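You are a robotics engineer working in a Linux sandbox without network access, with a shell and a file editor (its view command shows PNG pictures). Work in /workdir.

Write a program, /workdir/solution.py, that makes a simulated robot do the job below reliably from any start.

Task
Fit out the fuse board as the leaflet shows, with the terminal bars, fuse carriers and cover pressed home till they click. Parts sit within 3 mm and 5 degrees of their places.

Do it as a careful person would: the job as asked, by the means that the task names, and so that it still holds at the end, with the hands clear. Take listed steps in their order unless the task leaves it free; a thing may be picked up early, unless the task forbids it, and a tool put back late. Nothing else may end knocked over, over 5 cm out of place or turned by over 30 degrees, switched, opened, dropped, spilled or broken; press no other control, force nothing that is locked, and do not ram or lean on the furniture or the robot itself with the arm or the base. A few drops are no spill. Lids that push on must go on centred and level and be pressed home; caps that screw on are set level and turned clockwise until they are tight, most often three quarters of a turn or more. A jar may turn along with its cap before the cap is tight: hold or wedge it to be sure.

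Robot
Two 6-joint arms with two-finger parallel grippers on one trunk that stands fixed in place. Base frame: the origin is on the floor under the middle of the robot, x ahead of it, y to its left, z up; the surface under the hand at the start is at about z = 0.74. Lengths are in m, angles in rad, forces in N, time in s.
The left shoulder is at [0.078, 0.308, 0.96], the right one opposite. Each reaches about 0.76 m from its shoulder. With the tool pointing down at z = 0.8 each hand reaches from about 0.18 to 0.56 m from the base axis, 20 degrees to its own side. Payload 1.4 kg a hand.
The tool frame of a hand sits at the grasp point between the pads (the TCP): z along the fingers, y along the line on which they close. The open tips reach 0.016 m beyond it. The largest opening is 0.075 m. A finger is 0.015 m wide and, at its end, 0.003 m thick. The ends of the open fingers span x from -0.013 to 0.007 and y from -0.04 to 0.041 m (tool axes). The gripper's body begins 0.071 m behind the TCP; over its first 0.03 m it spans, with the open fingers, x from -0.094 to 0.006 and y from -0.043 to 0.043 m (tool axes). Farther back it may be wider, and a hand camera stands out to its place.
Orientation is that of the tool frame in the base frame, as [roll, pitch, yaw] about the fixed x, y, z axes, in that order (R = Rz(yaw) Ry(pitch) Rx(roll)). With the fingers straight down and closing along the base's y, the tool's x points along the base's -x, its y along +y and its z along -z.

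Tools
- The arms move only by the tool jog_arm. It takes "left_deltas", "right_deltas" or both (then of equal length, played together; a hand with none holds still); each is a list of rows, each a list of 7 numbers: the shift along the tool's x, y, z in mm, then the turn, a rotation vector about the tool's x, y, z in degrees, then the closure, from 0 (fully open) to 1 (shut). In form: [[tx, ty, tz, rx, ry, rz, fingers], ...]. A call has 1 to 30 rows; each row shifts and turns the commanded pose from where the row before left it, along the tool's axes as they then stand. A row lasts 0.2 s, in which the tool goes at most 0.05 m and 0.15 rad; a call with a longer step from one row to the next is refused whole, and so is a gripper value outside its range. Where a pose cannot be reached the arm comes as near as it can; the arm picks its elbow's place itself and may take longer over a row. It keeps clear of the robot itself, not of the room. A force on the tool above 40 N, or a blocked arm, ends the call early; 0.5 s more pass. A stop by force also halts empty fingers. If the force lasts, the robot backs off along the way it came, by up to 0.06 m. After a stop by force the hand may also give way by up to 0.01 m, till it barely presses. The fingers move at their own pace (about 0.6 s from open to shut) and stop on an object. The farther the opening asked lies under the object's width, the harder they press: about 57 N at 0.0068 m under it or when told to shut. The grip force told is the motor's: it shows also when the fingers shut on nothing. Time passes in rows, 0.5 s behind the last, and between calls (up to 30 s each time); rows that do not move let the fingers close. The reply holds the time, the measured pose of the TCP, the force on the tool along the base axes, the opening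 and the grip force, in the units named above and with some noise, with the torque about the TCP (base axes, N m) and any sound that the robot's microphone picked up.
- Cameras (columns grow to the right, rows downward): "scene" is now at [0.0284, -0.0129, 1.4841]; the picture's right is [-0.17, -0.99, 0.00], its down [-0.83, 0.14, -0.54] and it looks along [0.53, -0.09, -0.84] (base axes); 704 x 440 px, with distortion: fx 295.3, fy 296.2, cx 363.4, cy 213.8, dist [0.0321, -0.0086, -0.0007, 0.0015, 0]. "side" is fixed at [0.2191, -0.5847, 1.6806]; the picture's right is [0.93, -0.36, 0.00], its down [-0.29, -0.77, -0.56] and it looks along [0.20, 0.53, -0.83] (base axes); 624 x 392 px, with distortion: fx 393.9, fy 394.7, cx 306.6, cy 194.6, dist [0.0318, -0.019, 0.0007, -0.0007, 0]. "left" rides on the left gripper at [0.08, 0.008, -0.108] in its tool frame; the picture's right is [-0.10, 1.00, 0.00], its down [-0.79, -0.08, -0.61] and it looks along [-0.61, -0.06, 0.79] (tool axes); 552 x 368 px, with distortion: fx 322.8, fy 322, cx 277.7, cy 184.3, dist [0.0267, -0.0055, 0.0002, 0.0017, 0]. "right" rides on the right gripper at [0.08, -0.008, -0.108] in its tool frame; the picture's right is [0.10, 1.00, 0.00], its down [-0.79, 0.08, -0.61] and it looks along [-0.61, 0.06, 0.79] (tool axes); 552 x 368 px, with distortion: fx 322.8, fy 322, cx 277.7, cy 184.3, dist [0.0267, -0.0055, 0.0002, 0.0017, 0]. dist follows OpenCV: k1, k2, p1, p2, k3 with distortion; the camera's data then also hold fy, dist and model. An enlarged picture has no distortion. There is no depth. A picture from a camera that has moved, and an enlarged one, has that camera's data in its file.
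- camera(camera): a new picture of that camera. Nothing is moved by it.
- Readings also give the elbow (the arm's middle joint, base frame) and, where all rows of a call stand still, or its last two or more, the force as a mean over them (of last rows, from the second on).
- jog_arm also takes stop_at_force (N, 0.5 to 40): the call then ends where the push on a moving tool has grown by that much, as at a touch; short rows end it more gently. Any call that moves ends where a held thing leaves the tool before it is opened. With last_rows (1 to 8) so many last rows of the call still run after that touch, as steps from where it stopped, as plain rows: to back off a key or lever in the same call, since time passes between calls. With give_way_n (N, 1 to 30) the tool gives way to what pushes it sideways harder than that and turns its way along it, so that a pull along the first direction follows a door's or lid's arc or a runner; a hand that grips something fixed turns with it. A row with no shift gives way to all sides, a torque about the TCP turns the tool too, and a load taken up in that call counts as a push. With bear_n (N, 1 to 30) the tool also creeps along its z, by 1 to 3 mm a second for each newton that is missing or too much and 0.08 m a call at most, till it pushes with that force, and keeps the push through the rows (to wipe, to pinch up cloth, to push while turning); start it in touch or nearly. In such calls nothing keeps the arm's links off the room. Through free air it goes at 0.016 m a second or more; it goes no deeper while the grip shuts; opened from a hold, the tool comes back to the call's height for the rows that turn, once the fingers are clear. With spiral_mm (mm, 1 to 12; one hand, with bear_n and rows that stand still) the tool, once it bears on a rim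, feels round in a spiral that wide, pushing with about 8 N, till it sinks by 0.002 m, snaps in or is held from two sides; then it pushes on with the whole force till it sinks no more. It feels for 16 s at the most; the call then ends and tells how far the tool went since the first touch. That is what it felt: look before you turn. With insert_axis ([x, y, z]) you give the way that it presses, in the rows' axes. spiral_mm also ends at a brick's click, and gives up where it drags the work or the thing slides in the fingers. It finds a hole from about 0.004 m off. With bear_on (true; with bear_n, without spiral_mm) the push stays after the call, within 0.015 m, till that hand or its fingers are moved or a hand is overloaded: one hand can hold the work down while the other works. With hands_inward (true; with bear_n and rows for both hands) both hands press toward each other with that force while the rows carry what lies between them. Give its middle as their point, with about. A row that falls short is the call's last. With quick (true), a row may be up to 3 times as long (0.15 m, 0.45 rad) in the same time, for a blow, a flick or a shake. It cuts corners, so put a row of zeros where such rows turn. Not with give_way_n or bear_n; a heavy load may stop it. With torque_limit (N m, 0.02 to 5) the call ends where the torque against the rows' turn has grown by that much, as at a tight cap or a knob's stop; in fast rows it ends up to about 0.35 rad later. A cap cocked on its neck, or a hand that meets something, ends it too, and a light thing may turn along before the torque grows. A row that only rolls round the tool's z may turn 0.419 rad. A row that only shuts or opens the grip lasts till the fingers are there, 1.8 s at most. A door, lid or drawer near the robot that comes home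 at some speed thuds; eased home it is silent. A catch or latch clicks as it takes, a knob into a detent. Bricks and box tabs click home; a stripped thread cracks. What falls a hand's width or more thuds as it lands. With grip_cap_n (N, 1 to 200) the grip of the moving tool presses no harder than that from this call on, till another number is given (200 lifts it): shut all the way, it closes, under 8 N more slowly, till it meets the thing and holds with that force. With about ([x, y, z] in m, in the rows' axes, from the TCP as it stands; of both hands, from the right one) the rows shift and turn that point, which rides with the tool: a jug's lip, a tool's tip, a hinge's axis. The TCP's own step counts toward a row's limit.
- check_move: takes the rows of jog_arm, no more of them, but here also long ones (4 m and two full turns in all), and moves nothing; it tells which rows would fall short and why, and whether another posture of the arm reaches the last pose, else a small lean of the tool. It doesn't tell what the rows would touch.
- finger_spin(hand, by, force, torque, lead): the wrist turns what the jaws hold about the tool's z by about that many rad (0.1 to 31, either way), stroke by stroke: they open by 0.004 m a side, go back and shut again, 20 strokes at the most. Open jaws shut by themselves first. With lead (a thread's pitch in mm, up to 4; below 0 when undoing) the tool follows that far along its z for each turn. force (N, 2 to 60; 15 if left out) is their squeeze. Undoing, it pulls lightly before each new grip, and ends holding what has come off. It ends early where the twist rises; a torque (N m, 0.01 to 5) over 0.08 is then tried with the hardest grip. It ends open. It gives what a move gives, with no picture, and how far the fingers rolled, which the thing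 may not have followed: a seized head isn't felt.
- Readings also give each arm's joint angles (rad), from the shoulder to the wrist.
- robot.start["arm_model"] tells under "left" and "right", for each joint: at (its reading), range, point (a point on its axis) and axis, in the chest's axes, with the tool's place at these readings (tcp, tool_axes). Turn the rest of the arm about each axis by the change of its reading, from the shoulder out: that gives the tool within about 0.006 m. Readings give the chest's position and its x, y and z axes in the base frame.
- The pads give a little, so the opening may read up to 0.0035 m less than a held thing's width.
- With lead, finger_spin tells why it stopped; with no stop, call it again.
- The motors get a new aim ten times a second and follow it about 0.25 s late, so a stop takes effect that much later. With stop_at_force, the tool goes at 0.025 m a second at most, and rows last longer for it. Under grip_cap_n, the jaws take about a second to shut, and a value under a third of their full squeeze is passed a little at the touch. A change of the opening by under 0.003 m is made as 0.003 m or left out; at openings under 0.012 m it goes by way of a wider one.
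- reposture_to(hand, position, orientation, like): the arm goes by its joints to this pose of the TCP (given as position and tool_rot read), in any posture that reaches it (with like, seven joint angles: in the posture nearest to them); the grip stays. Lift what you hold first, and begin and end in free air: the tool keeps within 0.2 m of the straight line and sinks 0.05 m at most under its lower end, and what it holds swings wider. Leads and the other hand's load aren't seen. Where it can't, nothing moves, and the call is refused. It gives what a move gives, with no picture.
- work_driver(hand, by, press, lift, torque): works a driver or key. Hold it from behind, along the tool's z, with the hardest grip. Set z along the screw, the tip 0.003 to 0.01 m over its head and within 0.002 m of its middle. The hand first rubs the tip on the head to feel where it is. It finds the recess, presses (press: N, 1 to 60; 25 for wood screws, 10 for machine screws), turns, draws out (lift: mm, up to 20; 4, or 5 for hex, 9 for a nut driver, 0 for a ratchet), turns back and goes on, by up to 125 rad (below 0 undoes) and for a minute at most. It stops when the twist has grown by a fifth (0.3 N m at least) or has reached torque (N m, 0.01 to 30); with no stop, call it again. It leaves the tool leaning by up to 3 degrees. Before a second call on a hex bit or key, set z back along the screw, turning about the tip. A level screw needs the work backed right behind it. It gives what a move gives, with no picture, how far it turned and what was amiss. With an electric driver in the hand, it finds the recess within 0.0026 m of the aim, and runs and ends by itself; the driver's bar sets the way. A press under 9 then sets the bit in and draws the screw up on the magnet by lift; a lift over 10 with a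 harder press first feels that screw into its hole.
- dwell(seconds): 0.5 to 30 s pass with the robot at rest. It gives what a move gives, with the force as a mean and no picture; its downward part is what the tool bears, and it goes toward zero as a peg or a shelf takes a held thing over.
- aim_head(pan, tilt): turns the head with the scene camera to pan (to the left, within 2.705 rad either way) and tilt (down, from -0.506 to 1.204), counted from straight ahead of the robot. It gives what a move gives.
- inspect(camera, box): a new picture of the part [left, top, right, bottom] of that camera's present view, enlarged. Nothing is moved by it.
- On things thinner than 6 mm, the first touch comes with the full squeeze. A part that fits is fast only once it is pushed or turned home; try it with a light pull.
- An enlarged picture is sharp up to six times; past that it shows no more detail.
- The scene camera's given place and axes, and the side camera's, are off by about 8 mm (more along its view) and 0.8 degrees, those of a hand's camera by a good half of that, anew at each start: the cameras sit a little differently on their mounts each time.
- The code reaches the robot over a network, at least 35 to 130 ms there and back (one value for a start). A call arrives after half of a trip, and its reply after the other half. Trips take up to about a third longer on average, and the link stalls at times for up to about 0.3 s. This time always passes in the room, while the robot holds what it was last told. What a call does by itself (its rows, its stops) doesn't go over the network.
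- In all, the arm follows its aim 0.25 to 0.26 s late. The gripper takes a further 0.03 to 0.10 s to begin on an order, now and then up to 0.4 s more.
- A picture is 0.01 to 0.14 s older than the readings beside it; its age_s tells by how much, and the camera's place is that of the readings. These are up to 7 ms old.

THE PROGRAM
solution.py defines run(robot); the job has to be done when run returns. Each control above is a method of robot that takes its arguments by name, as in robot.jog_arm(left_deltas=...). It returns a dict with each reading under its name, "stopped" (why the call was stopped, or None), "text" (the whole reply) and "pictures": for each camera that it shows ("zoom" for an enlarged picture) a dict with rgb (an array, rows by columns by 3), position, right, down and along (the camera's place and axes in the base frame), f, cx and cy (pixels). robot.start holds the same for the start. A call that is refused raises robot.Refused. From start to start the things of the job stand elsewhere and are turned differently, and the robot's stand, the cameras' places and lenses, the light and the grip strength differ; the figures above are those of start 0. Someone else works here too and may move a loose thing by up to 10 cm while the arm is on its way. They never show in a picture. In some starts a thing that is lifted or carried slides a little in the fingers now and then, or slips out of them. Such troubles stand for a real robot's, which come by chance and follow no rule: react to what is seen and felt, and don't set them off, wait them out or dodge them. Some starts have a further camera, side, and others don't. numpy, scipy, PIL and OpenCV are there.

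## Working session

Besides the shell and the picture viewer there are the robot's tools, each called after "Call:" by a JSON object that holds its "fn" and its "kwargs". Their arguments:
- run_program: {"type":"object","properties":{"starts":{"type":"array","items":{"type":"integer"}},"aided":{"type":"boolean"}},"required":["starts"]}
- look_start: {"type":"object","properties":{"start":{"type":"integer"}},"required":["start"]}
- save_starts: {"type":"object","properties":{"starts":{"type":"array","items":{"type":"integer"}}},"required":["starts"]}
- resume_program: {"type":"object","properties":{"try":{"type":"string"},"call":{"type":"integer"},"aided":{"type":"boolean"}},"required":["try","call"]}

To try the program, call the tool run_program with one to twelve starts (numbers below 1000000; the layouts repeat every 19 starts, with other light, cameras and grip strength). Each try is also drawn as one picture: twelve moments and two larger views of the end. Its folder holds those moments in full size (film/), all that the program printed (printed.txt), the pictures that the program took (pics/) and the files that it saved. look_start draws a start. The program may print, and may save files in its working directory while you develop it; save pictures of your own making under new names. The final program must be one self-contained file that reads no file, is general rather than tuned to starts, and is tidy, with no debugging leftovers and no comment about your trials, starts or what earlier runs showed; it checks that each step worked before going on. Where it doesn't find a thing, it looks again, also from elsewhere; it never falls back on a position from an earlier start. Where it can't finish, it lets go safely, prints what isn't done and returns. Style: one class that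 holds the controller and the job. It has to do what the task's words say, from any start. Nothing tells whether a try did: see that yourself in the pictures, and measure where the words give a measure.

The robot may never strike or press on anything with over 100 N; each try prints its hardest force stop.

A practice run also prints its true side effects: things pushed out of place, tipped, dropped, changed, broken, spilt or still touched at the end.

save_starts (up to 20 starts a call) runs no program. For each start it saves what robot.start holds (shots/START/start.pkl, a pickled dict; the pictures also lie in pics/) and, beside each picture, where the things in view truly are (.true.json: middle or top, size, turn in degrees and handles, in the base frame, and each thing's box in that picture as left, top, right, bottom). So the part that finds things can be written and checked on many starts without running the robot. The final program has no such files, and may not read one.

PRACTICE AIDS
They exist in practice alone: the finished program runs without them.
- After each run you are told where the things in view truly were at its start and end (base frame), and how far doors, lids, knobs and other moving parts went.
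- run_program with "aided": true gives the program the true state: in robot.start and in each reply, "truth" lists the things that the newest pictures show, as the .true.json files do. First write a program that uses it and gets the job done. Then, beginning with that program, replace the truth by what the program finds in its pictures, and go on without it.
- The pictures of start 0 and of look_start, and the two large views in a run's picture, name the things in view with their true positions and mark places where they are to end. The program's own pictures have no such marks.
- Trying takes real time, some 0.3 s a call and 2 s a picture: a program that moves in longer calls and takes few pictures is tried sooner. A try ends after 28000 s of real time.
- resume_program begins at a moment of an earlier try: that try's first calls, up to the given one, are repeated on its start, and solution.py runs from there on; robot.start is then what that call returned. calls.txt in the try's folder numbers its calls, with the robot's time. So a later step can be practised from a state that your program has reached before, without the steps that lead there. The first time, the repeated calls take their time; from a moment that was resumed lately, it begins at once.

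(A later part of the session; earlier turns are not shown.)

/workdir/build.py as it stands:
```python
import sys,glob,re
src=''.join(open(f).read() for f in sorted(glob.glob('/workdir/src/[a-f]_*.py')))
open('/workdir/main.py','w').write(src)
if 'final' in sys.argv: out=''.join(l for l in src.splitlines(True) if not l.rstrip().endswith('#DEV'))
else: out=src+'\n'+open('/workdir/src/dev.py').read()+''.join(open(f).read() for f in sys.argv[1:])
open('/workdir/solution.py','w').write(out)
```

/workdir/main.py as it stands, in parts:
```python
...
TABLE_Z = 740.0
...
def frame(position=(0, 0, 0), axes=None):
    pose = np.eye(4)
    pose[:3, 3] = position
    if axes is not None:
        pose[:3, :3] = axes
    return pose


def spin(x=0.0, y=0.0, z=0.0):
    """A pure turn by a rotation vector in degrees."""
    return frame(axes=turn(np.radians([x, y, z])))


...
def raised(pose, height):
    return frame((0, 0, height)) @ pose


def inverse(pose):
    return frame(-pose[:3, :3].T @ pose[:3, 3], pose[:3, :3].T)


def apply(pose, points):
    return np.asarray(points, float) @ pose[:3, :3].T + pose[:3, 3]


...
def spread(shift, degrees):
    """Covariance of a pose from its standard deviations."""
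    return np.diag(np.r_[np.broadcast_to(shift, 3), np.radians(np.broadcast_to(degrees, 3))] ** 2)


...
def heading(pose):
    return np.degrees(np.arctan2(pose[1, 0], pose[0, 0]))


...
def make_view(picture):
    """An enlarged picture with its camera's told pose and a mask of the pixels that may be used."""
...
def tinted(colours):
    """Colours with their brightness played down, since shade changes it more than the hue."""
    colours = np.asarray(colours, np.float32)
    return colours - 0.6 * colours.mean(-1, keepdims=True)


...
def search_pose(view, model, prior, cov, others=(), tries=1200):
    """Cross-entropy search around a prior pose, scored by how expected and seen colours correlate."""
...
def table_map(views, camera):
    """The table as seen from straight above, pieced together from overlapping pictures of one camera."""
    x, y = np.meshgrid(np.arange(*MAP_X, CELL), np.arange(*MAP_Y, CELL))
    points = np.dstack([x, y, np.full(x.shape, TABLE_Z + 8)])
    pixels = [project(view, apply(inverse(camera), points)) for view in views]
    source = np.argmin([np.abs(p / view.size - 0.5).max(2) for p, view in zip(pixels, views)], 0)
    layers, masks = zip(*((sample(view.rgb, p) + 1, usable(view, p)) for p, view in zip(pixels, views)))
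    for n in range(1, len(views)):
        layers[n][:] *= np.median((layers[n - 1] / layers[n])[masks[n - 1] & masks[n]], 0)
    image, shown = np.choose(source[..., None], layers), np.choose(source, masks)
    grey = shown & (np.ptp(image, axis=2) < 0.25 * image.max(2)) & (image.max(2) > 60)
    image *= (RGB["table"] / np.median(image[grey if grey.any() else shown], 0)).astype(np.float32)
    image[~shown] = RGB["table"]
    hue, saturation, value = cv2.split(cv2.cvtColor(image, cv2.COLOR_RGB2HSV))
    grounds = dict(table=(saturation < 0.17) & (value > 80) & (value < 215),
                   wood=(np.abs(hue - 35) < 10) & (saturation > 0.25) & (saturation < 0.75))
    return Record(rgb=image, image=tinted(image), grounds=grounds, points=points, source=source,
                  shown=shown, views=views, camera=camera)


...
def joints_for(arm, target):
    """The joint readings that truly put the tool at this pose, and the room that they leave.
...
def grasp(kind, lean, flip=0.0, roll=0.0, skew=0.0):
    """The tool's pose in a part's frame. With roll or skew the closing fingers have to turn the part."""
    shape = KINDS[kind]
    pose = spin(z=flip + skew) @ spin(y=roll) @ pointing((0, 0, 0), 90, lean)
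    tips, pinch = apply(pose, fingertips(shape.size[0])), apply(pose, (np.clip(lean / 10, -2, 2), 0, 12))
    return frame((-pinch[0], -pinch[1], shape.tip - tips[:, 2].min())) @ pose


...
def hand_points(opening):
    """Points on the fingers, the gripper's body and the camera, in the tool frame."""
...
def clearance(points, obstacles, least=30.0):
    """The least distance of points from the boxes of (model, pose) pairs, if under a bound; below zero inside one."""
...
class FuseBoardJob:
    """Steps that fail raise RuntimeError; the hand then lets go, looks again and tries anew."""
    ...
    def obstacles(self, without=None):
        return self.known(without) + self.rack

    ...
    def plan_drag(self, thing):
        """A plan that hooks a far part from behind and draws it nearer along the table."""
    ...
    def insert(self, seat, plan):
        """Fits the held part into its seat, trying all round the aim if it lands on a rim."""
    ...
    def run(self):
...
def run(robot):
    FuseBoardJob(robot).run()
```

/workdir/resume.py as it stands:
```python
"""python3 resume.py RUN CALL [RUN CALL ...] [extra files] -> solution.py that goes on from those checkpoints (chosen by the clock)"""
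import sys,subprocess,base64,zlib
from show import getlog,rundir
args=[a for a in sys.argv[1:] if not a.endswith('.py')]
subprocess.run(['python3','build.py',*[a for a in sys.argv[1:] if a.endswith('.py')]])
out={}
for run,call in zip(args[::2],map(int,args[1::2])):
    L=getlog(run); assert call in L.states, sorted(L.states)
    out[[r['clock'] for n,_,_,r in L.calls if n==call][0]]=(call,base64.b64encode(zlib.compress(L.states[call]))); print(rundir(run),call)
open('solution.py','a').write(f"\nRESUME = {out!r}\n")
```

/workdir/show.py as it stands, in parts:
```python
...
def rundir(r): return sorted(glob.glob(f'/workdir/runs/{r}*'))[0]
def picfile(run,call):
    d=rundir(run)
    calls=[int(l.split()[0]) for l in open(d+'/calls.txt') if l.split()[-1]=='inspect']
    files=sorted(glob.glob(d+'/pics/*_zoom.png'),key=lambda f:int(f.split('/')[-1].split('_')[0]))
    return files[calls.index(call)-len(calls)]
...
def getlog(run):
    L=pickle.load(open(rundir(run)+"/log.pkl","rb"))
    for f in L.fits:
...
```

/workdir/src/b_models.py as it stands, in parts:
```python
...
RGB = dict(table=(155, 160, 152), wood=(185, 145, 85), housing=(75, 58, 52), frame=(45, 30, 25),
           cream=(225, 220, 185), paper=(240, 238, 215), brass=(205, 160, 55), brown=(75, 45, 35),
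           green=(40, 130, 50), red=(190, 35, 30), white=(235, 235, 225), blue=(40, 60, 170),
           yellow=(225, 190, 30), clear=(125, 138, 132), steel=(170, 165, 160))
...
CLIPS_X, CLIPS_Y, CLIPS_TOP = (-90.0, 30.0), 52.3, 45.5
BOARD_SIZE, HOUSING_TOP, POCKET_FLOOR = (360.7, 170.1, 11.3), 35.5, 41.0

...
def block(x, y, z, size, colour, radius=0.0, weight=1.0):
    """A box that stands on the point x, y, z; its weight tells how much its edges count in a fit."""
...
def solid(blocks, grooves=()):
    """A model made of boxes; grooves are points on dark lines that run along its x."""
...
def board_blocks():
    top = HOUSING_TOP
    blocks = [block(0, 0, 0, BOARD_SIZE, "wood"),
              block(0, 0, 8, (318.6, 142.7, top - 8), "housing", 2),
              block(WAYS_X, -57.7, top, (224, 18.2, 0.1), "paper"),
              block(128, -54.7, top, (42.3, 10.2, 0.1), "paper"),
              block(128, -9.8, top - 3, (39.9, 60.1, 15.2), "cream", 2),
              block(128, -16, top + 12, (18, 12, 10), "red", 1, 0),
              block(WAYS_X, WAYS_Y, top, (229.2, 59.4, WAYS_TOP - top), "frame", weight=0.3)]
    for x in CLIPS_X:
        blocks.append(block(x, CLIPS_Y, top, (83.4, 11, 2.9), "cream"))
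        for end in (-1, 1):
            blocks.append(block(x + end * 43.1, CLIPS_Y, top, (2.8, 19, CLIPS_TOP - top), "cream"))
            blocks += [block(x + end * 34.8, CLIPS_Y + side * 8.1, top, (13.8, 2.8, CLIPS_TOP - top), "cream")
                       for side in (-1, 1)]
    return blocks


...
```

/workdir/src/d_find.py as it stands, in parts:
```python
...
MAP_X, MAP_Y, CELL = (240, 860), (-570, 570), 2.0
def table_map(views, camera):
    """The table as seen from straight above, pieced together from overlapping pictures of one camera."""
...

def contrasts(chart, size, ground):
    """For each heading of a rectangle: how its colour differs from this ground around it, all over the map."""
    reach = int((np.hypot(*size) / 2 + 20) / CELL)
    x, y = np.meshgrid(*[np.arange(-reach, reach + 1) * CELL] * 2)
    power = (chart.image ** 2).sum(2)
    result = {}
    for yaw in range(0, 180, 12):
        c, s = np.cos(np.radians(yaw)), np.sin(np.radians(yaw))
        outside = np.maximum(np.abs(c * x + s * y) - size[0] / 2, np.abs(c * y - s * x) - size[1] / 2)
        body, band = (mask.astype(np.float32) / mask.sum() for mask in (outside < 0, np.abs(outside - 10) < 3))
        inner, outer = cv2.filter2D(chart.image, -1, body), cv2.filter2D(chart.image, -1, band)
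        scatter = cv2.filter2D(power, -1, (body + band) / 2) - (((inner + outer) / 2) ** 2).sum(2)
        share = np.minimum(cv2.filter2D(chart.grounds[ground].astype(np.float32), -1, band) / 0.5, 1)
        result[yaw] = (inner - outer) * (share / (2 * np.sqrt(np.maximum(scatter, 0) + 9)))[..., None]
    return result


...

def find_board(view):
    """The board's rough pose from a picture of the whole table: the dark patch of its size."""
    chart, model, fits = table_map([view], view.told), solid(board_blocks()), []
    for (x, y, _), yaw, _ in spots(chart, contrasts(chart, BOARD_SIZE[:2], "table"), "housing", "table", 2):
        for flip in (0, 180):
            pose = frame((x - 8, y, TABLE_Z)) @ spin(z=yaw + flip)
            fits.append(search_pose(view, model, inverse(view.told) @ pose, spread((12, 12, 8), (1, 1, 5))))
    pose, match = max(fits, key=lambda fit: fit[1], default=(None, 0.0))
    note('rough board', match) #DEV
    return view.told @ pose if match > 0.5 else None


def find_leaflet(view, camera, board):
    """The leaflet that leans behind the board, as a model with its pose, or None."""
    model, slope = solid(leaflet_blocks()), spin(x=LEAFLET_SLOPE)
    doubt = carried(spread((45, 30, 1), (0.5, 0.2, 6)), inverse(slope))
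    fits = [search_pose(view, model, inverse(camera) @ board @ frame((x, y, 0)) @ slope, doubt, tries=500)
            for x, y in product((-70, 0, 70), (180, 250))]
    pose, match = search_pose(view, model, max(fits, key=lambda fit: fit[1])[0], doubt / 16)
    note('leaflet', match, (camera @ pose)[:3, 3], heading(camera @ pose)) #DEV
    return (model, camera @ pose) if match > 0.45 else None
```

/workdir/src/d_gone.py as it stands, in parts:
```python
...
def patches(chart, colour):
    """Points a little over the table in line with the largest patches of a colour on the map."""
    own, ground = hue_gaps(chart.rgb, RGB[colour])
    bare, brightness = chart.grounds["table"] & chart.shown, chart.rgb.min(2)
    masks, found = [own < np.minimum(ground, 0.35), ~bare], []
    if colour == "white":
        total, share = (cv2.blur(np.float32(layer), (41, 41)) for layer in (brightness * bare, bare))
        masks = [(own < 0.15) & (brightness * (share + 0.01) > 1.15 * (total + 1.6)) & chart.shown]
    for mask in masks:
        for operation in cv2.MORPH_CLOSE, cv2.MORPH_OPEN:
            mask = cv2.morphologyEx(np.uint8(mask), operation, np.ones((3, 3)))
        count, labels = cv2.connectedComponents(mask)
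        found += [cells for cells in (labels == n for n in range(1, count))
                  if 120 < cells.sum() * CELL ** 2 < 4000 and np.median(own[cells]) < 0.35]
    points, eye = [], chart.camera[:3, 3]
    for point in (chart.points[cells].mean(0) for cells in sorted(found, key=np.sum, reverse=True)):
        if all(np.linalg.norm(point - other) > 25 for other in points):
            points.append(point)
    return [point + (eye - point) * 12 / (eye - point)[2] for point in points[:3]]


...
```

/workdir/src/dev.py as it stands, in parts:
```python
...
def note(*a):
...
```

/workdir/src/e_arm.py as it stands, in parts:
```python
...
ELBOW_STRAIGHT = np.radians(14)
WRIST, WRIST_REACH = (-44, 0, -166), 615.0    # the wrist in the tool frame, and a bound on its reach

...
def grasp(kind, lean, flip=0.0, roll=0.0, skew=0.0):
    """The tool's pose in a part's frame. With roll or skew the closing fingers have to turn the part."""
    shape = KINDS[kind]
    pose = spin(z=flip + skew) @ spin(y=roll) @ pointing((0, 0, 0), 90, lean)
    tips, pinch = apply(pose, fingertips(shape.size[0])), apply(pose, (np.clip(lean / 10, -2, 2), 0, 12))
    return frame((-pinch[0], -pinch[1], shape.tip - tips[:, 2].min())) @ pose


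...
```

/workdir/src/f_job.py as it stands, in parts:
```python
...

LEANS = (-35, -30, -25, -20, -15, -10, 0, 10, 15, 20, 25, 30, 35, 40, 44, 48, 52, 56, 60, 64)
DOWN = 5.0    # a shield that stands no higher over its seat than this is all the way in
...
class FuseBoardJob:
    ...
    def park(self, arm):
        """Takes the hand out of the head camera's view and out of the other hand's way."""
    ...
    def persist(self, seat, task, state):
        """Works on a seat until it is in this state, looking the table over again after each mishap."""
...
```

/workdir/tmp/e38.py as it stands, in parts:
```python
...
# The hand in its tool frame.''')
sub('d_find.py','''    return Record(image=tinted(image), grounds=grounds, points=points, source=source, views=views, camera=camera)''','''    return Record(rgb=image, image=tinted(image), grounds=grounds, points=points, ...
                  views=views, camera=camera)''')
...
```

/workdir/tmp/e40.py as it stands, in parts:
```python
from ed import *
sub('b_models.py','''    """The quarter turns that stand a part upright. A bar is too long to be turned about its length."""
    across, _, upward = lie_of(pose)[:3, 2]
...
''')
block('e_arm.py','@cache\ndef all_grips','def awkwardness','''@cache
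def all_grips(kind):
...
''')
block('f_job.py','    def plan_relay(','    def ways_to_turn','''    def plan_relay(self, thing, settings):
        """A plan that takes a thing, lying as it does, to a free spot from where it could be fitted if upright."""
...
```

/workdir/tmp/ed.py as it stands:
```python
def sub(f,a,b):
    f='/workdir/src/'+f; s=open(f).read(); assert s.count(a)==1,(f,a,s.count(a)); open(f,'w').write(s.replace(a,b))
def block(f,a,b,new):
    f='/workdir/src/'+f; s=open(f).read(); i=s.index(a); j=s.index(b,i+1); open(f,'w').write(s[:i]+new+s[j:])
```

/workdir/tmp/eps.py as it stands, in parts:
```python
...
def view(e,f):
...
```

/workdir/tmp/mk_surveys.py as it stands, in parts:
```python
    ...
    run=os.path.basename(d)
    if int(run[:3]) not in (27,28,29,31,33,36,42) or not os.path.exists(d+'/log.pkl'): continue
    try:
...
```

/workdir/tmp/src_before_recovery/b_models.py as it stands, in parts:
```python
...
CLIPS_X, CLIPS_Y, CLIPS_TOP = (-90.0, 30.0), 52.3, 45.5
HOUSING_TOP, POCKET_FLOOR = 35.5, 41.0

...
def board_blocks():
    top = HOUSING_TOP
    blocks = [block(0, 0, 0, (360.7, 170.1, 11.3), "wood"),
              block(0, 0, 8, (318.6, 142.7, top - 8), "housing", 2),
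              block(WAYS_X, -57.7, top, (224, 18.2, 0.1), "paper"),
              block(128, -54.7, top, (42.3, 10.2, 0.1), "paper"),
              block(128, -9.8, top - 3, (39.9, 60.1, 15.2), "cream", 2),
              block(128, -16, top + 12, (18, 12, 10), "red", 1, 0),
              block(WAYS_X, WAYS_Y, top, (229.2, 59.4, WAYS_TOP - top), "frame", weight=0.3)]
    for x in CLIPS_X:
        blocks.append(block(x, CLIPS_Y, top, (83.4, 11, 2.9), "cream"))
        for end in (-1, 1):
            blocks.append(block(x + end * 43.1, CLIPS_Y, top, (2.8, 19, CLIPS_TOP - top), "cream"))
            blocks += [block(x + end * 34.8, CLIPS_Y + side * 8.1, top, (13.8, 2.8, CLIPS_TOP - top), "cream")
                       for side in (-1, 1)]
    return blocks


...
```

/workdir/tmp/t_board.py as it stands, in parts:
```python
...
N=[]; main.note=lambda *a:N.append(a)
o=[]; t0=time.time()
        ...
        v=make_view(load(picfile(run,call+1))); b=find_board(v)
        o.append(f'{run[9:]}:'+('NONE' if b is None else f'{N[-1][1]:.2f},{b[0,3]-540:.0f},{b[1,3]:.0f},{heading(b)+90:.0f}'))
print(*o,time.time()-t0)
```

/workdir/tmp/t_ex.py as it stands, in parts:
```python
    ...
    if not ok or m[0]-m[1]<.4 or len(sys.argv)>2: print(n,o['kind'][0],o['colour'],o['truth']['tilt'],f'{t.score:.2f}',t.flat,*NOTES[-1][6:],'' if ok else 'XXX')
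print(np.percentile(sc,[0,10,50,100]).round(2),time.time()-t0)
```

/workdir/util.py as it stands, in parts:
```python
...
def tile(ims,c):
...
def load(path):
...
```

```bash
cd /workdir/tmp; cat > e1.py <<'E'
from ed import *
block('d_find.py','def contrasts','        inner, outer =','''def stencils(size):
    """For each heading of a rectangle: the filters that average over it and over a band round it."""
    reach = int((np.hypot(*size) / 2 + 20) / CELL)
    x, y = np.meshgrid(*[np.arange(-reach, reach + 1) * CELL] * 2)
    for yaw in range(0, 180, 12):
        c, s = np.cos(np.radians(yaw)), np.sin(np.radians(yaw))
        outside = np.maximum(np.abs(c * x + s * y) - size[0] / 2, np.abs(c * y - s * x) - size[1] / 2)
        yield yaw, *(mask.astype(np.float32) / mask.sum() for mask in (outside < 0, np.abs(outside - 10) < 3))


def contrasts(chart, size, ground):
    """For each heading of a rectangle: how its colour differs from this ground around it, all over the map."""
    power, result = (chart.image ** 2).sum(2), {}
    for yaw, body, band in stencils(size):
''')
block('d_find.py','def find_board','def find_leaflet','''def find_board(view):
    """The board's rough pose from a picture of the whole table: the dark patch of its size."""
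    chart, model = table_map([view], view.told), solid(board_blocks())
    dark = np.float32(chart.image.mean(2) < 0.65 * tinted(RGB["table"]).mean())
    scores = {yaw: cv2.filter2D(dark, -1, body - 1.5 * band) for yaw, body, band in stencils((330, 160))}
    yaw = max(scores, key=lambda yaw: scores[yaw].max())
    x, y, _ = chart.points.reshape(-1, 3)[scores[yaw].argmax()]
    guesses = (inverse(view.told) @ frame((x - 12, y, TABLE_Z)) @ spin(z=yaw + flip) for flip in (0, 180))
    pose, match = max((search_pose(view, model, guess, spread((12, 12, 8), (1, 1, 5))) for guess in guesses),
                      key=lambda fit: fit[1])
    note('rough board', match, scores[yaw].max()) #DEV
    return view.told @ pose if match > 0.5 else None


''')
sub('b_models.py','block(0, 0, 0, BOARD_SIZE, "wood")','block(0, 0, 0, (360.7, 170.1, 11.3), "wood")')
sub('b_models.py','BOARD_SIZE, HOUSING_TOP, POCKET_FLOOR = (360.7, 170.1, 11.3), 35.5, 41.0','HOUSING_TOP, POCKET_FLOOR = 35.5, 41.0')
E
python3 e1.py; cd ..; python3 build.py; sed -i 's/f.{N\[-1\]\[1\]:.2f},/f"{N[-1][2]:.2f}\/"+&/' tmp/t_board.py; python3 - <<'E'
s=open('/workdir/tmp/t_board.py').read()
i=s.index("        o.append"); j=s.index("print(*o")
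s=s[:i]+"        o.append(f'{run[9:]}:'+('NONE' if b is None else f'{N[-1][2]:.2f}/{N[-1][1]:.2f},{b[0,3]-540:.0f},{b[1,3]:.0f},{heading(b)+90:.0f}'))\n"+s[j:]
open('/workdir/tmp/t_board.py','w').write(s)
E
export OMP_NUM_THREADS=1; (python3 tmp/t_board.py 0 > tmp/p1.txt 2>&1 & python3 tmp/t_board.py 1 > tmp/p2.txt 2>&1; wait); cat tmp/p1.txt tmp/p2.txt
```

```text
20:0.49/0.86,7,2,1 22:0.45/0.79,14,2,0 24:0.52/0.85,12,6,0 26:0.53/0.86,2,8,0 38:0.50/0.86,5,1,-0 40:0.59/0.83,-10,14,-0 42:0.49/0.84,19,-3,-1 44:0.52/0.87,-4,-7,0 46:0.53/0.87,0,-7,0 48:0.48/0.87,0,11,1 50:0.53/0.89,1,10,0 52:0.53/0.86,-10,7,-0 54:0.49/0.85,-0,1,1 54:0.50/0.85,-1,2,0 56:0.52/0.84,-4,-4,0 58:0.43/0.87,-4,-11,-1 58:0.41/0.88,-4,-13,-1 64:0.46/0.82,-3,-4,-1 69:0.55/0.87,-5,4,0 75:0.55/0.84,4,-2,-1 77:0.40/0.86,1,-8,1 77:0.41/0.86,-5,-7,0 77:0.41/0.83,-0,-6,0 80:NONE 84:0.56/0.88,-2,4,-0 86:0.51/0.86,3,-9,-0 88:0.53/0.84,-19,-1,0 90:0.41/0.81,13,-31,-0 92:0.51/0.85,14,-8,-0 94:0.48/0.84,5,-4,-0 96:0.49/0.84,4,-8,-1 96:0.48/0.87,4,-6,0 96:0.48/0.84,2,-8,-0 98:0.51/0.86,5,-14,-1 101:0.56/0.83,-0,-2,-1 103:0.54/0.86,-16,12,-1 105:0.50/0.87,-1,4,-0 105:0.55/0.83,-2,5,-0 105:0.53/0.87,-1,3,-0 99:0.44/0.86,1,-5,0 50.645461082458496
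23:0.50/0.86,-1,-6,-1 27:0.44/0.87,4,-21,0 39:0.48/0.89,-4,2,-0 41:0.47/0.86,9,12,-0 43:0.48/0.85,15,11,-0 45:0.65/0.81,-6,-11,-0 47:0.44/0.87,-2,-0,0 49:0.51/0.85,8,-7,-0 51:0.53/0.84,-17,3,1 53:0.51/0.86,-4,-4,0 55:0.54/0.84,-10,-1,1 57:0.54/0.88,3,12,-1 61:0.57/0.86,-12,-0,-0 66:0.46/0.85,9,-6,-0 73:0.45/0.85,-4,-9,-0 76:0.64/0.77,11,6,-0 78:0.53/0.83,-12,-3,0 83:0.52/0.87,-3,6,-1 85:0.39/0.83,1,-2,0 87:0.51/0.87,3,4,0 89:0.55/0.88,-12,22,-0 91:0.53/0.86,2,-2,1 91:0.52/0.86,2,-0,0 93:0.48/0.85,14,-14,-0 95:0.44/0.85,2,7,-1 97:0.51/0.89,-5,5,-0 100:0.51/0.87,5,-8,-1 102:0.49/0.84,12,-7,-0 104:0.41/0.84,1,15,0 104:0.41/0.85,0,14,1 104:0.42/0.87,5,16,1 106:0.52/0.87,8,-9,-0 40.61996650695801
```

```bash
cd /workdir; cat > tmp/t2.py <<'E'
import sys,os,time; sys.path.insert(0,'/workdir')
import main; from main import *
from show import *
main.note=print; ims=[]
for run in ('031_start80','033_start85'):
    call=[int(c[0]) for c in (l.split() for l in open(rundir(run)+'/calls.txt')) if c[-1]=='aim_head'][0]
    p=load(picfile(run,call+1)); v=make_view(p); chart=table_map([v],v.told); find_board(v)
    dark = chart.image.mean(2) < 0.65 * tinted(RGB["table"]).mean()
    f=lambda x:np.ascontiguousarray(np.clip(x,0,255).astype(np.uint8).transpose(1,0,2)[::-1,::-1])
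    ims+=[cv2.resize(p['rgb'][...,::-1],(570,310)),f(chart.rgb[...,::-1]),f(np.dstack([dark*255]*3))]
cv2.imwrite('tmp/a.png',tile(ims,3))
E
python3 tmp/t2.py
```

```text
rough board 0.20337468 0.5456842
rough board 0.83171004 0.3880191
```

View /workdir/tmp/a.png

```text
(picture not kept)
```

```bash
cd /workdir/tmp; cat > e1.py <<'E'
from ed import *
sub('d_find.py','np.ptp(image, axis=2) < 0.25 * image.max(2)','np.ptp(image, axis=2) < 0.4 * image.max(2)')
sub('d_find.py','''    scores = {yaw: cv2.filter2D(dark, -1, body - 1.5 * band) for yaw, body, band in stencils((330, 160))}
''','''    scores = {yaw: cv2.filter2D(dark, -1, body - 1.5 * band, borderType=cv2.BORDER_CONSTANT)
              for yaw, body, band in stencils((330, 160))}
''')
E
python3 e1.py; cd ..; python3 build.py; export OMP_NUM_THREADS=1; (python3 tmp/t_board.py 0 > tmp/p1.txt 2>&1 & python3 tmp/t_board.py 1 > tmp/p2.txt 2>&1; wait); cat tmp/p1.txt tmp/p2.txt | tr ' ' '\n' | grep "NONE\|^80"; cat tmp/p1.txt tmp/p2.txt | tr ' ' '\n' | grep -c ":"
cat > tmp/t3.py <<'E'
import sys; sys.path.insert(0,'/workdir')
import main; from main import *
from show import *
np.set_printoptions(precision=1,suppress=True,linewidth=200)
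L=getlog('044_start99'); job=FuseBoardJob.__new__(FuseBoardJob); vars(job).update(pickle.loads(L.states[760]))
t=job.loose[0]; print(t.pose,t.flat,heading(t.pose),job.doubted,job.leaflet[1][:3,3])
for n,a in enumerate(job.arms):
  for lean in (48,52,56,60,64,68,72):
    for flip in (0,180):
        g=t.pose@grasp('cover',lean,flip); pts=apply(g,hand_points(24))
        r=joints_for(a,raised(g,10))[1]
        if r>-20: print(n,lean,flip,f'room {r:.1f} gap {clearance(pts,job.obstacles(t)):.1f} low {pts[:,2].min()-740:.1f} own {clearance(pts,[(t.model,t.pose)]):.1f}',np.degrees(joints_for(a,raised(g,10))[0]))
print(job.plan_drag(t))
E
python3 tmp/t3.py
```

```text
80:0.53/0.84,1,5,-0
72
[[  0.2  -1.    0.  768.4]
 [  1.    0.2   0.  253.4]
 [  0.    0.    1.  740. ]
 [  0.    0.    0.    1. ]] True 80.44345950879772 set() [ 718.7 -105.   740.1]
0 64 180 room 5.2 gap 30.0 low 8.9 own -4.6 [ 1.8 82.3 30.5  7.7 83.1 -2. ]
0 68 180 room 15.3 gap 30.0 low -0.4 own -4.7 [ 1.7 78.2 42.3 -4.1 82.8 -1.5]
0 72 180 room 23.6 gap 30.0 low -9.4 own -4.7 [  1.6  76.6  49.3 -13.6  82.5  -1. ]
None
```

```bash
cd /workdir
cat > tmp/mk_states.py <<'E'
import sys,os; sys.path.insert(0,'/workdir')
from main import *
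from show import *
out={}
for d in sorted(glob.glob('/workdir/runs/0*')):
    run=os.path.basename(d)
    if int(run[:3]) not in (27,28,29,31,33,42,44) or not os.path.exists(d+'/log.pkl'): continue
    L=getlog(run)
    if L.states: out[run]=(L.states[min(L.states)],L.states[max(L.states)])
pickle.dump(out,open('tmp/states.pkl','wb'))
E
python3 tmp/mk_states.py; cat > tmp/t3.py <<'E'
import sys; sys.path.insert(0,'/workdir')
import main; from main import *
import pickle
np.set_printoptions(precision=1,suppress=True,linewidth=200)
S={k:[pickle.loads(x) for x in v] for k,v in pickle.load(open('tmp/states.pkl','rb')).items()}
cov={}
for run,(a,b) in S.items():
    for t in a['loose']:
        if t.kind=='cover': cov.setdefault(int(run.split('start')[1])%19,[]).append(inverse(a['board'])@t.pose)
for k in sorted(cov): print(k,[tuple(int(x) for x in (540+p[1,3],-p[0,3],(heading(p)+90)%180-90)) for p in cov[k]],end='; ')
print()
rel=cov[4][-1]
for lean,up in ((64,0),(66,0),(68,3),(70,6)):
    r=[]
    for run,(a,b) in S.items():
        gs=[raised(b['board']@rel@grasp('cover',lean,f),up) for f in (0,180)]
        r.append(max(joints_for(b['arms'][0],raised(g,10))[1] for g in gs))
    print(lean,up,f'low {apply(gs[0],hand_points(74))[:,2].min()-740:.1f}',np.sort(r)[:12],np.median(r))
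E
python3 tmp/t3.py
```

```text
0 [(746, 299, 19), (747, 299, 19), (747, 300, 19), (747, 299, 19)]; 1 [(653, 354, 1), (653, 354, 1), (653, 354, 1), (653, 354, 1)]; 2 [(676, 331, -19), (676, 331, -19), (676, 331, -19)]; 3 [(730, 304, -14), (730, 304, -14)]; 4 [(774, 258, -9), (774, 258, -9), (774, 258, -9), (774, 258, -9)]; 5 [(665, 326, -5), (666, 326, -5)]; 6 [(725, 304, 22), (725, 304, 22)]; 7 [(637, 331, 1), (637, 331, 1), (637, 331, 1), (637, 331, 1)]; 8 [(648, 359, -4), (648, 359, -5), (648, 359, -4)]; 9 [(689, 306, -5), (689, 306, -5), (689, 306, -5)]; 10 [(672, 352, -1), (672, 352, -1)]; 11 [(665, 271, 7), (665, 270, 7), (665, 271, 7)]; 12 [(753, 308, -6), (753, 308, -6), (753, 309, -6)]; 13 [(697, 308, -2), (698, 308, -3)]; 14 [(719, 275, -23), (719, 275, -23)]; 15 [(709, 307, -16)]; 16 [(679, 350, 1), (679, 349, 2)]; 17 [(677, 344, 9)]; 18 [(657, 344, 4), (657, 344, 4)]; 
64 0 low 8.9 [-4.   1.9  5.3  5.7  5.7  6.4  8.4  9.2  9.9 10.1 11.7 12.5] 21.840840028183933
66 0 low 4.2 [ 5.5  7.4 10.6 10.7 10.9 11.3 13.4 14.2 14.8 15.1 16.6 17.4] 26.57788647789104
68 3 low 2.6 [10.7 12.3 15.3 15.4 15.7 16.  18.1 18.9 19.3 19.8 21.3 22. ] 31.007187317718206
70 6 low 1.1 [15.3 16.9 19.7 20.  20.1 20.2 22.4 23.3 23.5 24.2 25.7 26.3] 35.111346214528325
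```

```bash
cd /workdir; export OMP_NUM_THREADS=1; sed -i 's/print(np.percentile(sc,\[0,10,50,100\]).round(2)/print(np.sort(sc).round(2)/' tmp/t_ex.py; (python3 tmp/t_ex.py head > tmp/p1.txt 2>&1 & python3 tmp/t_ex.py hand > tmp/p2.txt 2>&1; wait); cat tmp/p1.txt; tail -5 tmp/p2.txt
```

```text
11 c blue 0 0.78 True | -0.72 t91 | 0.88 t89 | 0.16 t179 | 1.18 t1 
35 s blue 90 0.59 True | 0.07 t90 | -0.07 t90 
38 s white 0 0.39 True | -0.14 t179 | 0.12 t1 
[0.31 0.33 0.37 0.39 0.39 0.4  0.4  0.41 0.41 0.43 0.47 0.47 0.48 0.5
 0.51 0.51 0.52 0.56 0.59 0.59 0.59 0.6  0.62 0.63 0.64 0.64 0.64 0.64
 0.66 0.66 0.68 0.69 0.69 0.69 0.7  0.71 0.71 0.72 0.73 0.73 0.73 0.73
 0.74 0.74 0.75 0.76 0.77 0.78] 55.09198808670044
45 c yellow 0 0.34 False | 0.25 t35 | 0.03 t145 | -0.41 t66 | -0.01 t115 XXX
[0.28 0.29 0.29 0.3  0.32 0.32 0.33 0.33 0.34 0.34 0.34 0.35 0.35 0.35
 0.36 0.38 0.39 0.39 0.4  0.4  0.42 0.43 0.48 0.51 0.53 0.54 0.54 0.55
 0.55 0.56 0.56 0.56 0.57 0.57 0.58 0.58 0.59 0.59 0.6  0.6  0.62 0.62
 0.67 0.67 0.71 0.73 0.73 0.75] 54.86943244934082
```

```bash
cd /workdir; sed -i 's/not in (27,28,29,31,33,36,42)/not in (27,28,29,31,33,36,42,44)/' tmp/mk_surveys.py; python3 tmp/mk_surveys.py > /dev/null; sed -i 's/> 1.15 \* (total + 1.6)/> 1.11 * (total + 1.6)/' src/d_gone.py; python3 build.py; export OMP_NUM_THREADS=1; (python3 tmp/t_seeds.py 0 2 > tmp/p1.txt 2>&1 & python3 tmp/t_seeds.py 1 2 > tmp/p2.txt 2>&1; wait); sed 's/array//g' tmp/p1.txt tmp/p2.txt | cut -c1-260; sed -i 's/^job.loose=.*/job.loose=[t for t in job.loose if t.colour!=colour]; job.mirages=[]/; s/^    print(np.median.*//' tmp/t_patch.py; python3 tmp/t_patch.py 044_start103 648 white 645 657 668 679
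```

```text
027_start40 FALSE brass [([ 476., -257.])]; FALSE white [([ 628., -116.]), ([617., 192.])]
027_start42 FALSE brass [([ 565., -418.])]; FALSE red [([ 563., -427.])]; FALSE white [([ 533., -199.])]; miss red carrier [ 478. -260.] 27; miss red carrier [ 453. -254.] 205
027_start46 FALSE white [([ 515., -195.])]
028_start48 FALSE white [([ 634., -125.]), ([ 286., -308.])]
028_start54 FALSE white [([421., 173.])]
028_start56 FALSE brass [([ 542., -383.])]; FALSE red [([ 543., -392.])]; FALSE white [([ 476., -193.]), ([487., 246.])]
029_start64 FALSE white [([579., 257.]), ([502., 205.])]
029_start69 FALSE white [([ 283., -310.]), ([ 421., -174.])]
029_start75 FALSE white [([500., 247.])]
031_start80 FALSE white [([ 512., -192.])]
031_start84 FALSE white [([ 509., -185.])]
033_start88 FALSE white [([ 285., -247.])]
044_start103 miss white carrier [ 539. -264.] 684
044_start99 FALSE white [([ 503., -198.])]
false {'brass': 3, 'white': 18, 'red': 2}
miss {('carrier', 'white'): '1/50', ('carrier', 'red'): '2/49'}
027_start43 FALSE white [([ 454., -191.])]
027_start45 FALSE white [([ 625., -144.]), ([513., 185.])]
028_start49 FALSE white [([ 285., -320.])]
029_start61 FALSE white [([ 623., -118.])]
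029_start66 FALSE white [([ 486., -214.])]
029_start73 FALSE white [([418., 160.])]
031_start83 FALSE white [([582., 268.])]
033_start87 FALSE white [([ 286., -298.])]
044_start102 FALSE white [([520., 206.])]
044_start106 FALSE white [([ 288., -316.])]
false {'white': 11}
miss {}
645 [array([ 477.9, -214.8,  760. ]), array([ 489.4, -172.9,  760. ]), array([ 515.7, -208.3,  760. ])]
657 [array([ 477.8, -215. ,  760. ]), array([ 489.9, -172.4,  760. ]), array([ 515.7, -208.3,  760. ])]
668 [array([ 477.7, -215. ,  760. ]), array([ 489. , -172.4,  760. ]), array([ 515.7, -209.3,  760. ])]
679 [array([ 477.8, -215. ,  760. ]), array([ 489. , -172.4,  760. ])]
```

```bash
cd /workdir; cat > tmp/t2.py <<'E'
import sys; sys.path.insert(0,'/workdir')
import main; from main import *
from show import *
main.note=lambda *a:None
S=pickle.load(open('/workdir/tmp/surveys.pkl','rb')); ims=[]
for run in ('044_start103','027_start46','029_start64'):
    blob,files=S[run]; job=pickle.loads(blob)
    chart=table_map([make_view(load(f)) for f in files],job['head'])
    f=lambda x:np.ascontiguousarray(np.clip(x,0,255).astype(np.uint8).transpose(1,0,2)[::-1,::-1])
    ims+=[f(chart.rgb[...,::-1]),f(np.dstack([(chart.rgb.min(2)-130)*3]*3)),cv2.resize(cv2.imread(files[0]),(570,310))]
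cv2.imwrite('tmp/a.png',tile(ims,3))
E
python3 tmp/t2.py
```

```text
(no output)
```

View /workdir/tmp/a.png

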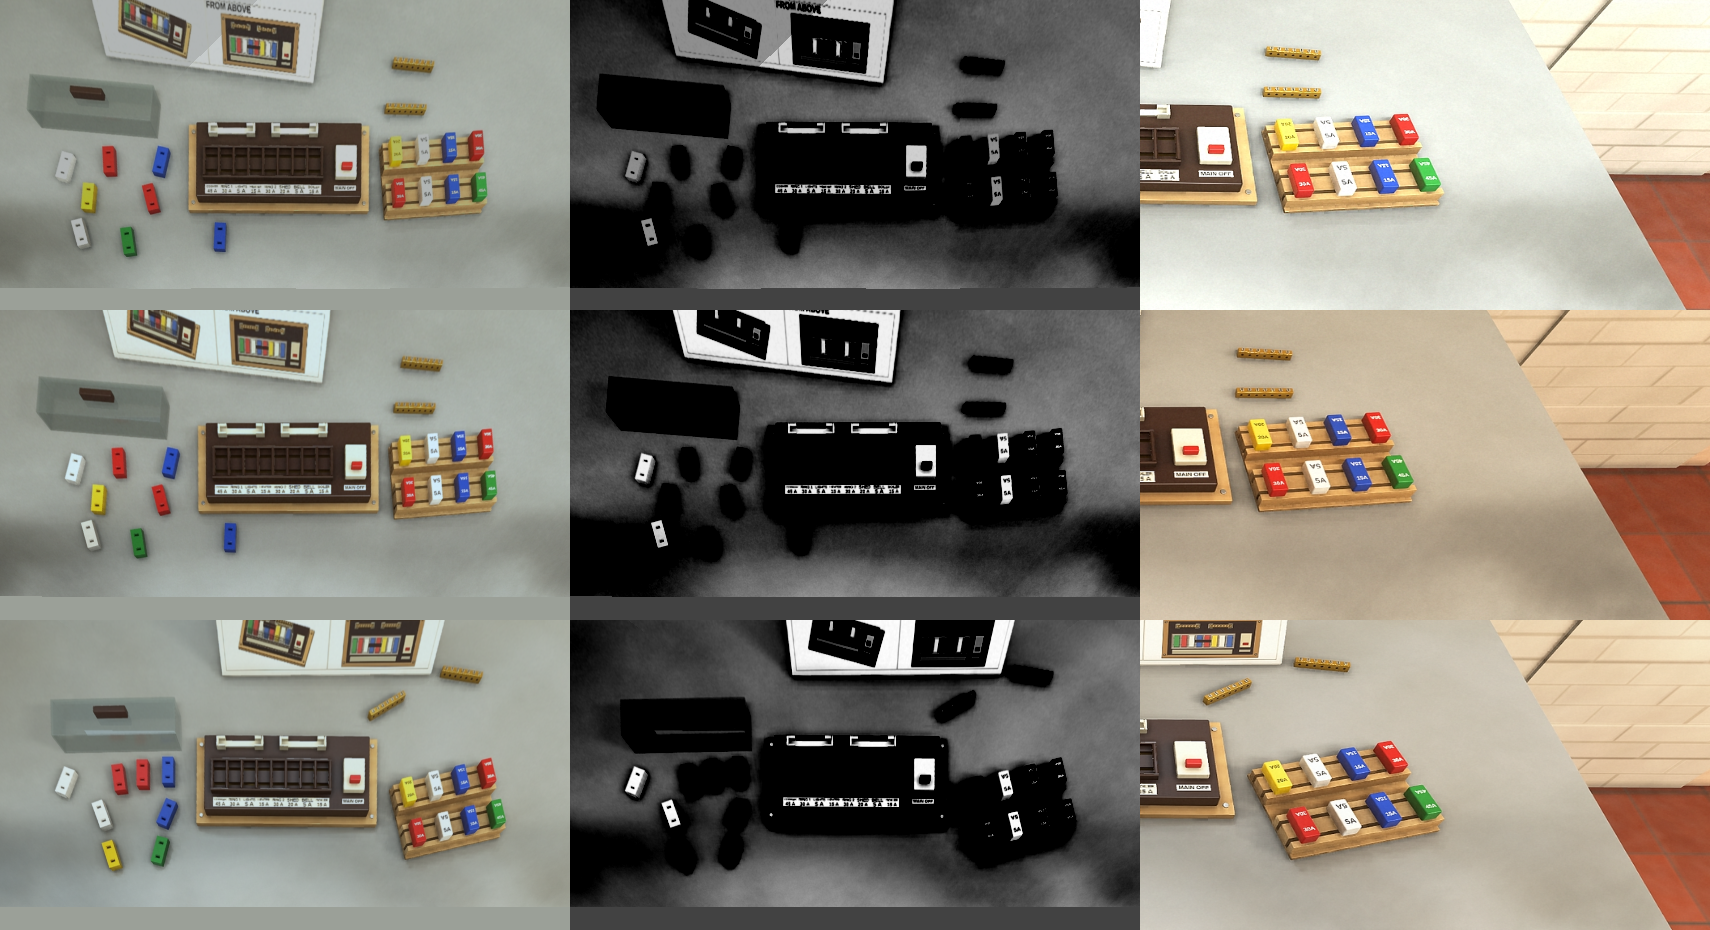

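```bash
cd /workdir/tmp; cat > e1.py <<'E'
from ed import *
block('d_gone.py','    bare, brightness =','    for mask in masks','''    masks, found = [own < np.minimum(ground, 0.35), ~(chart.grounds["table"] & chart.shown)], []
    if colour == "white":
        around = cv2.morphologyEx(chart.rgb.min(2), cv2.MORPH_OPEN, np.ones((21, 21)))
        masks = [(own < 0.15) & (chart.rgb.min(2) > 1.1 * np.maximum(around, min(RGB["table"])))]
''')
E
python3 e1.py; cd ..; python3 build.py; export OMP_NUM_THREADS=1; (python3 tmp/t_seeds.py 0 2 > tmp/p1.txt 2>&1 & python3 tmp/t_seeds.py 1 2 > tmp/p2.txt 2>&1; wait); sed 's/array//g' tmp/p1.txt tmp/p2.txt | cut -c1-260; python3 tmp/t_patch.py 044_start103 648 white 645 657 668 679
```

```text
027_start40 FALSE brass [([ 476., -257.])]
027_start42 FALSE brass [([ 565., -418.])]; FALSE red [([ 563., -427.])]; FALSE white [([296., 146.])]; miss red carrier [ 478. -260.] 27; miss red carrier [ 453. -254.] 205
027_start44 FALSE white [([ 647., -373.])]
027_start46 FALSE white [([ 615., -276.])]; miss white carrier [ 563. -283.] 29
028_start48 FALSE white [([288., 131.])]
028_start50 FALSE white [([ 517., -272.])]
028_start52 FALSE white [([287., 245.])]
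028_start56 FALSE brass [([ 542., -383.])]; FALSE red [([ 543., -392.])]; FALSE white [([ 625., -176.])]
029_start69 FALSE white [([ 514., -275.])]
031_start80 FALSE white [([296., 153.])]
033_start86 FALSE white [([291., 113.])]
033_start88 FALSE white [([ 503., -276.]), ([293., 180.])]
033_start90 FALSE white [([287., 233.])]
044_start101 FALSE white [([ 647., -389.]), ([ 635., -344.])]
044_start103 FALSE white [([ 595., -275.])]
044_start99 FALSE white [([289., 146.])]
false {'brass': 3, 'red': 2, 'white': 17}
miss {('carrier', 'white'): '1/50', ('carrier', 'red'): '2/49'}
027_start39 FALSE white [([289., 195.])]
027_start45 FALSE white [([ 622., -186.])]
028_start49 FALSE white [([ 512., -288.])]
028_start51 FALSE white [([ 529., -271.])]
028_start53 FALSE white [([ 516., -288.])]
029_start61 FALSE white [([288., 150.])]
029_start66 FALSE white [([ 664., -202.])]
029_start73 FALSE white [([354., 217.])]
031_start78 FALSE white [([288., -30.]), ([ 540., -321.]), ([286., 157.])]
033_start89 FALSE white [([ 521., -354.]), ([ 540., -247.]), ([ 282., -198.])]
042_start95 FALSE white [([ 282., -200.])]
044_start102 FALSE white [([ 647., -174.])]
false {'white': 16}
miss {}
645 [array([ 555.2, -272.4,  760. ]), array([ 530.2, -272.3,  760. ])]
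657 [array([ 555.3, -272.5,  760. ]), array([ 530.2, -272.3,  760. ])]
668 [array([ 555.2, -272.4,  760. ]), array([ 530.2, -272.3,  760. ])]
679 [array([ 555.2, -272.4,  760. ]), array([ 530.2, -272.3,  760. ])]
```

```bash
cd /workdir/tmp; cat > e1.py <<'E'
from ed import *
sub('d_gone.py','for point in points[:3]]','for point in points[:4]]')
sub('f_job.py','56, 60, 64)','56, 60, 64, 68)')
sub('e_arm.py','''    return frame((-pinch[0], -pinch[1], shape.tip - tips[:, 2].min())) @ pose
''','''    return frame((-pinch[0], -pinch[1], shape.tip + max(0, lean - LOW_LEAN) - tips[:, 2].min())) @ pose
''')
sub('e_arm.py','''WRIST, WRIST_REACH''','''LOW_LEAN = 64    # a hand that leans more has to grip higher up, or its camera meets the table
WRIST, WRIST_REACH''')
E
python3 e1.py; cd ..; cat > tmp/s_like.py <<'E'

def script(job):
    todo = [s for s in job.seats if not s.done]
    for seat in todo:
        if (seat.kind, seat.colour) == (todo[0].kind, todo[0].colour):
            job.persist(seat, job.fill, "filled"); job.persist(seat, job.push_home, "done")
    for arm in job.arms: job.park(arm)
E
python3 resume.py 044_start103 484 044_start99 760 tmp/s_like.py
```

```text
/workdir/runs/044_start103 484
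/workdir/runs/044_start99 760
```

Call:
{"fn": "resume_program", "kwargs": {"try": "044_start103", "call": 484}}

```text
start 103: the program ran to its end; ended at 1123 s after 77 calls; force stops 0; side effects: none; picture: runs/045_start103/film.png
truly, at the start (base frame, m): green fuse shield middle [0.393, 0.3, 0.747], turned -81.0 degrees; red fuse shield middle [0.553, 0.339, 0.747], turned -87.0 degrees; white fuse shield middle [0.408, 0.395, 0.747], turned -75.0 degrees; blue fuse shield middle [0.403, 0.117, 0.747], turned -92.0 degrees; red fuse shield middle [0.479, 0.255, 0.747], turned -76.0 degrees; yellow fuse shield middle [0.48, 0.38, 0.747], turned -94.0 degrees; white fuse shield middle [0.541, 0.427, 0.747], turned -105.0 degrees; blue fuse shield middle [0.553, 0.235, 0.747], turned -103.0 degrees; green fuse carrier middle [0.488, -0.386, 0.767], turned -85.0 degrees; red fuse carrier middle [0.476, -0.231, 0.767], turned -85.0 degrees; white fuse carrier middle [0.56, -0.276, 0.767], turned -85.0 degrees; blue fuse carrier middle [0.484, -0.334, 0.767], turned -85.0 degrees; red fuse carrier middle [0.568, -0.38, 0.767], turned -85.0 degrees; yellow fuse carrier middle [0.555, -0.224, 0.767], turned -85.0 degrees; white fuse carrier middle [0.48, -0.282, 0.767], turned -85.0 degrees; blue fuse carrier middle [0.564, -0.328, 0.767], turned -85.0 degrees
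truly, at the end (base frame, m): green fuse shield middle [0.528, 0.128, 0.788], turned -90.0 degrees; red fuse shield middle [0.528, 0.1, 0.788], turned -90.0 degrees; white fuse shield middle [0.528, 0.072, 0.788], turned -90.0 degrees; blue fuse shield middle [0.528, -0.068, 0.788], turned -90.0 degrees; red fuse shield middle [0.528, 0.016, 0.788], turned -90.0 degrees; yellow fuse shield middle [0.528, -0.012, 0.788], turned -90.0 degrees; white fuse shield middle [0.528, -0.04, 0.788], turned -90.0 degrees; blue fuse shield middle [0.528, 0.044, 0.788], turned -90.0 degrees; green fuse carrier middle [0.528, 0.129, 0.796], turned -90.0 degrees; red fuse carrier middle [0.528, 0.101, 0.797], turned -90.0 degrees; white fuse carrier middle [0.528, 0.073, 0.797], turned -90.0 degrees; blue fuse carrier middle [0.483, -0.334, 0.767], turned -85.0 degrees; red fuse carrier middle [0.567, -0.38, 0.767], turned -85.0 degrees; yellow fuse carrier middle [0.555, -0.224, 0.767], turned -85.0 degrees; white fuse carrier middle [0.528, -0.04, 0.796], turned -90.0 degrees; blue fuse carrier middle [0.563, -0.328, 0.767], turned -85.0 degrees
```

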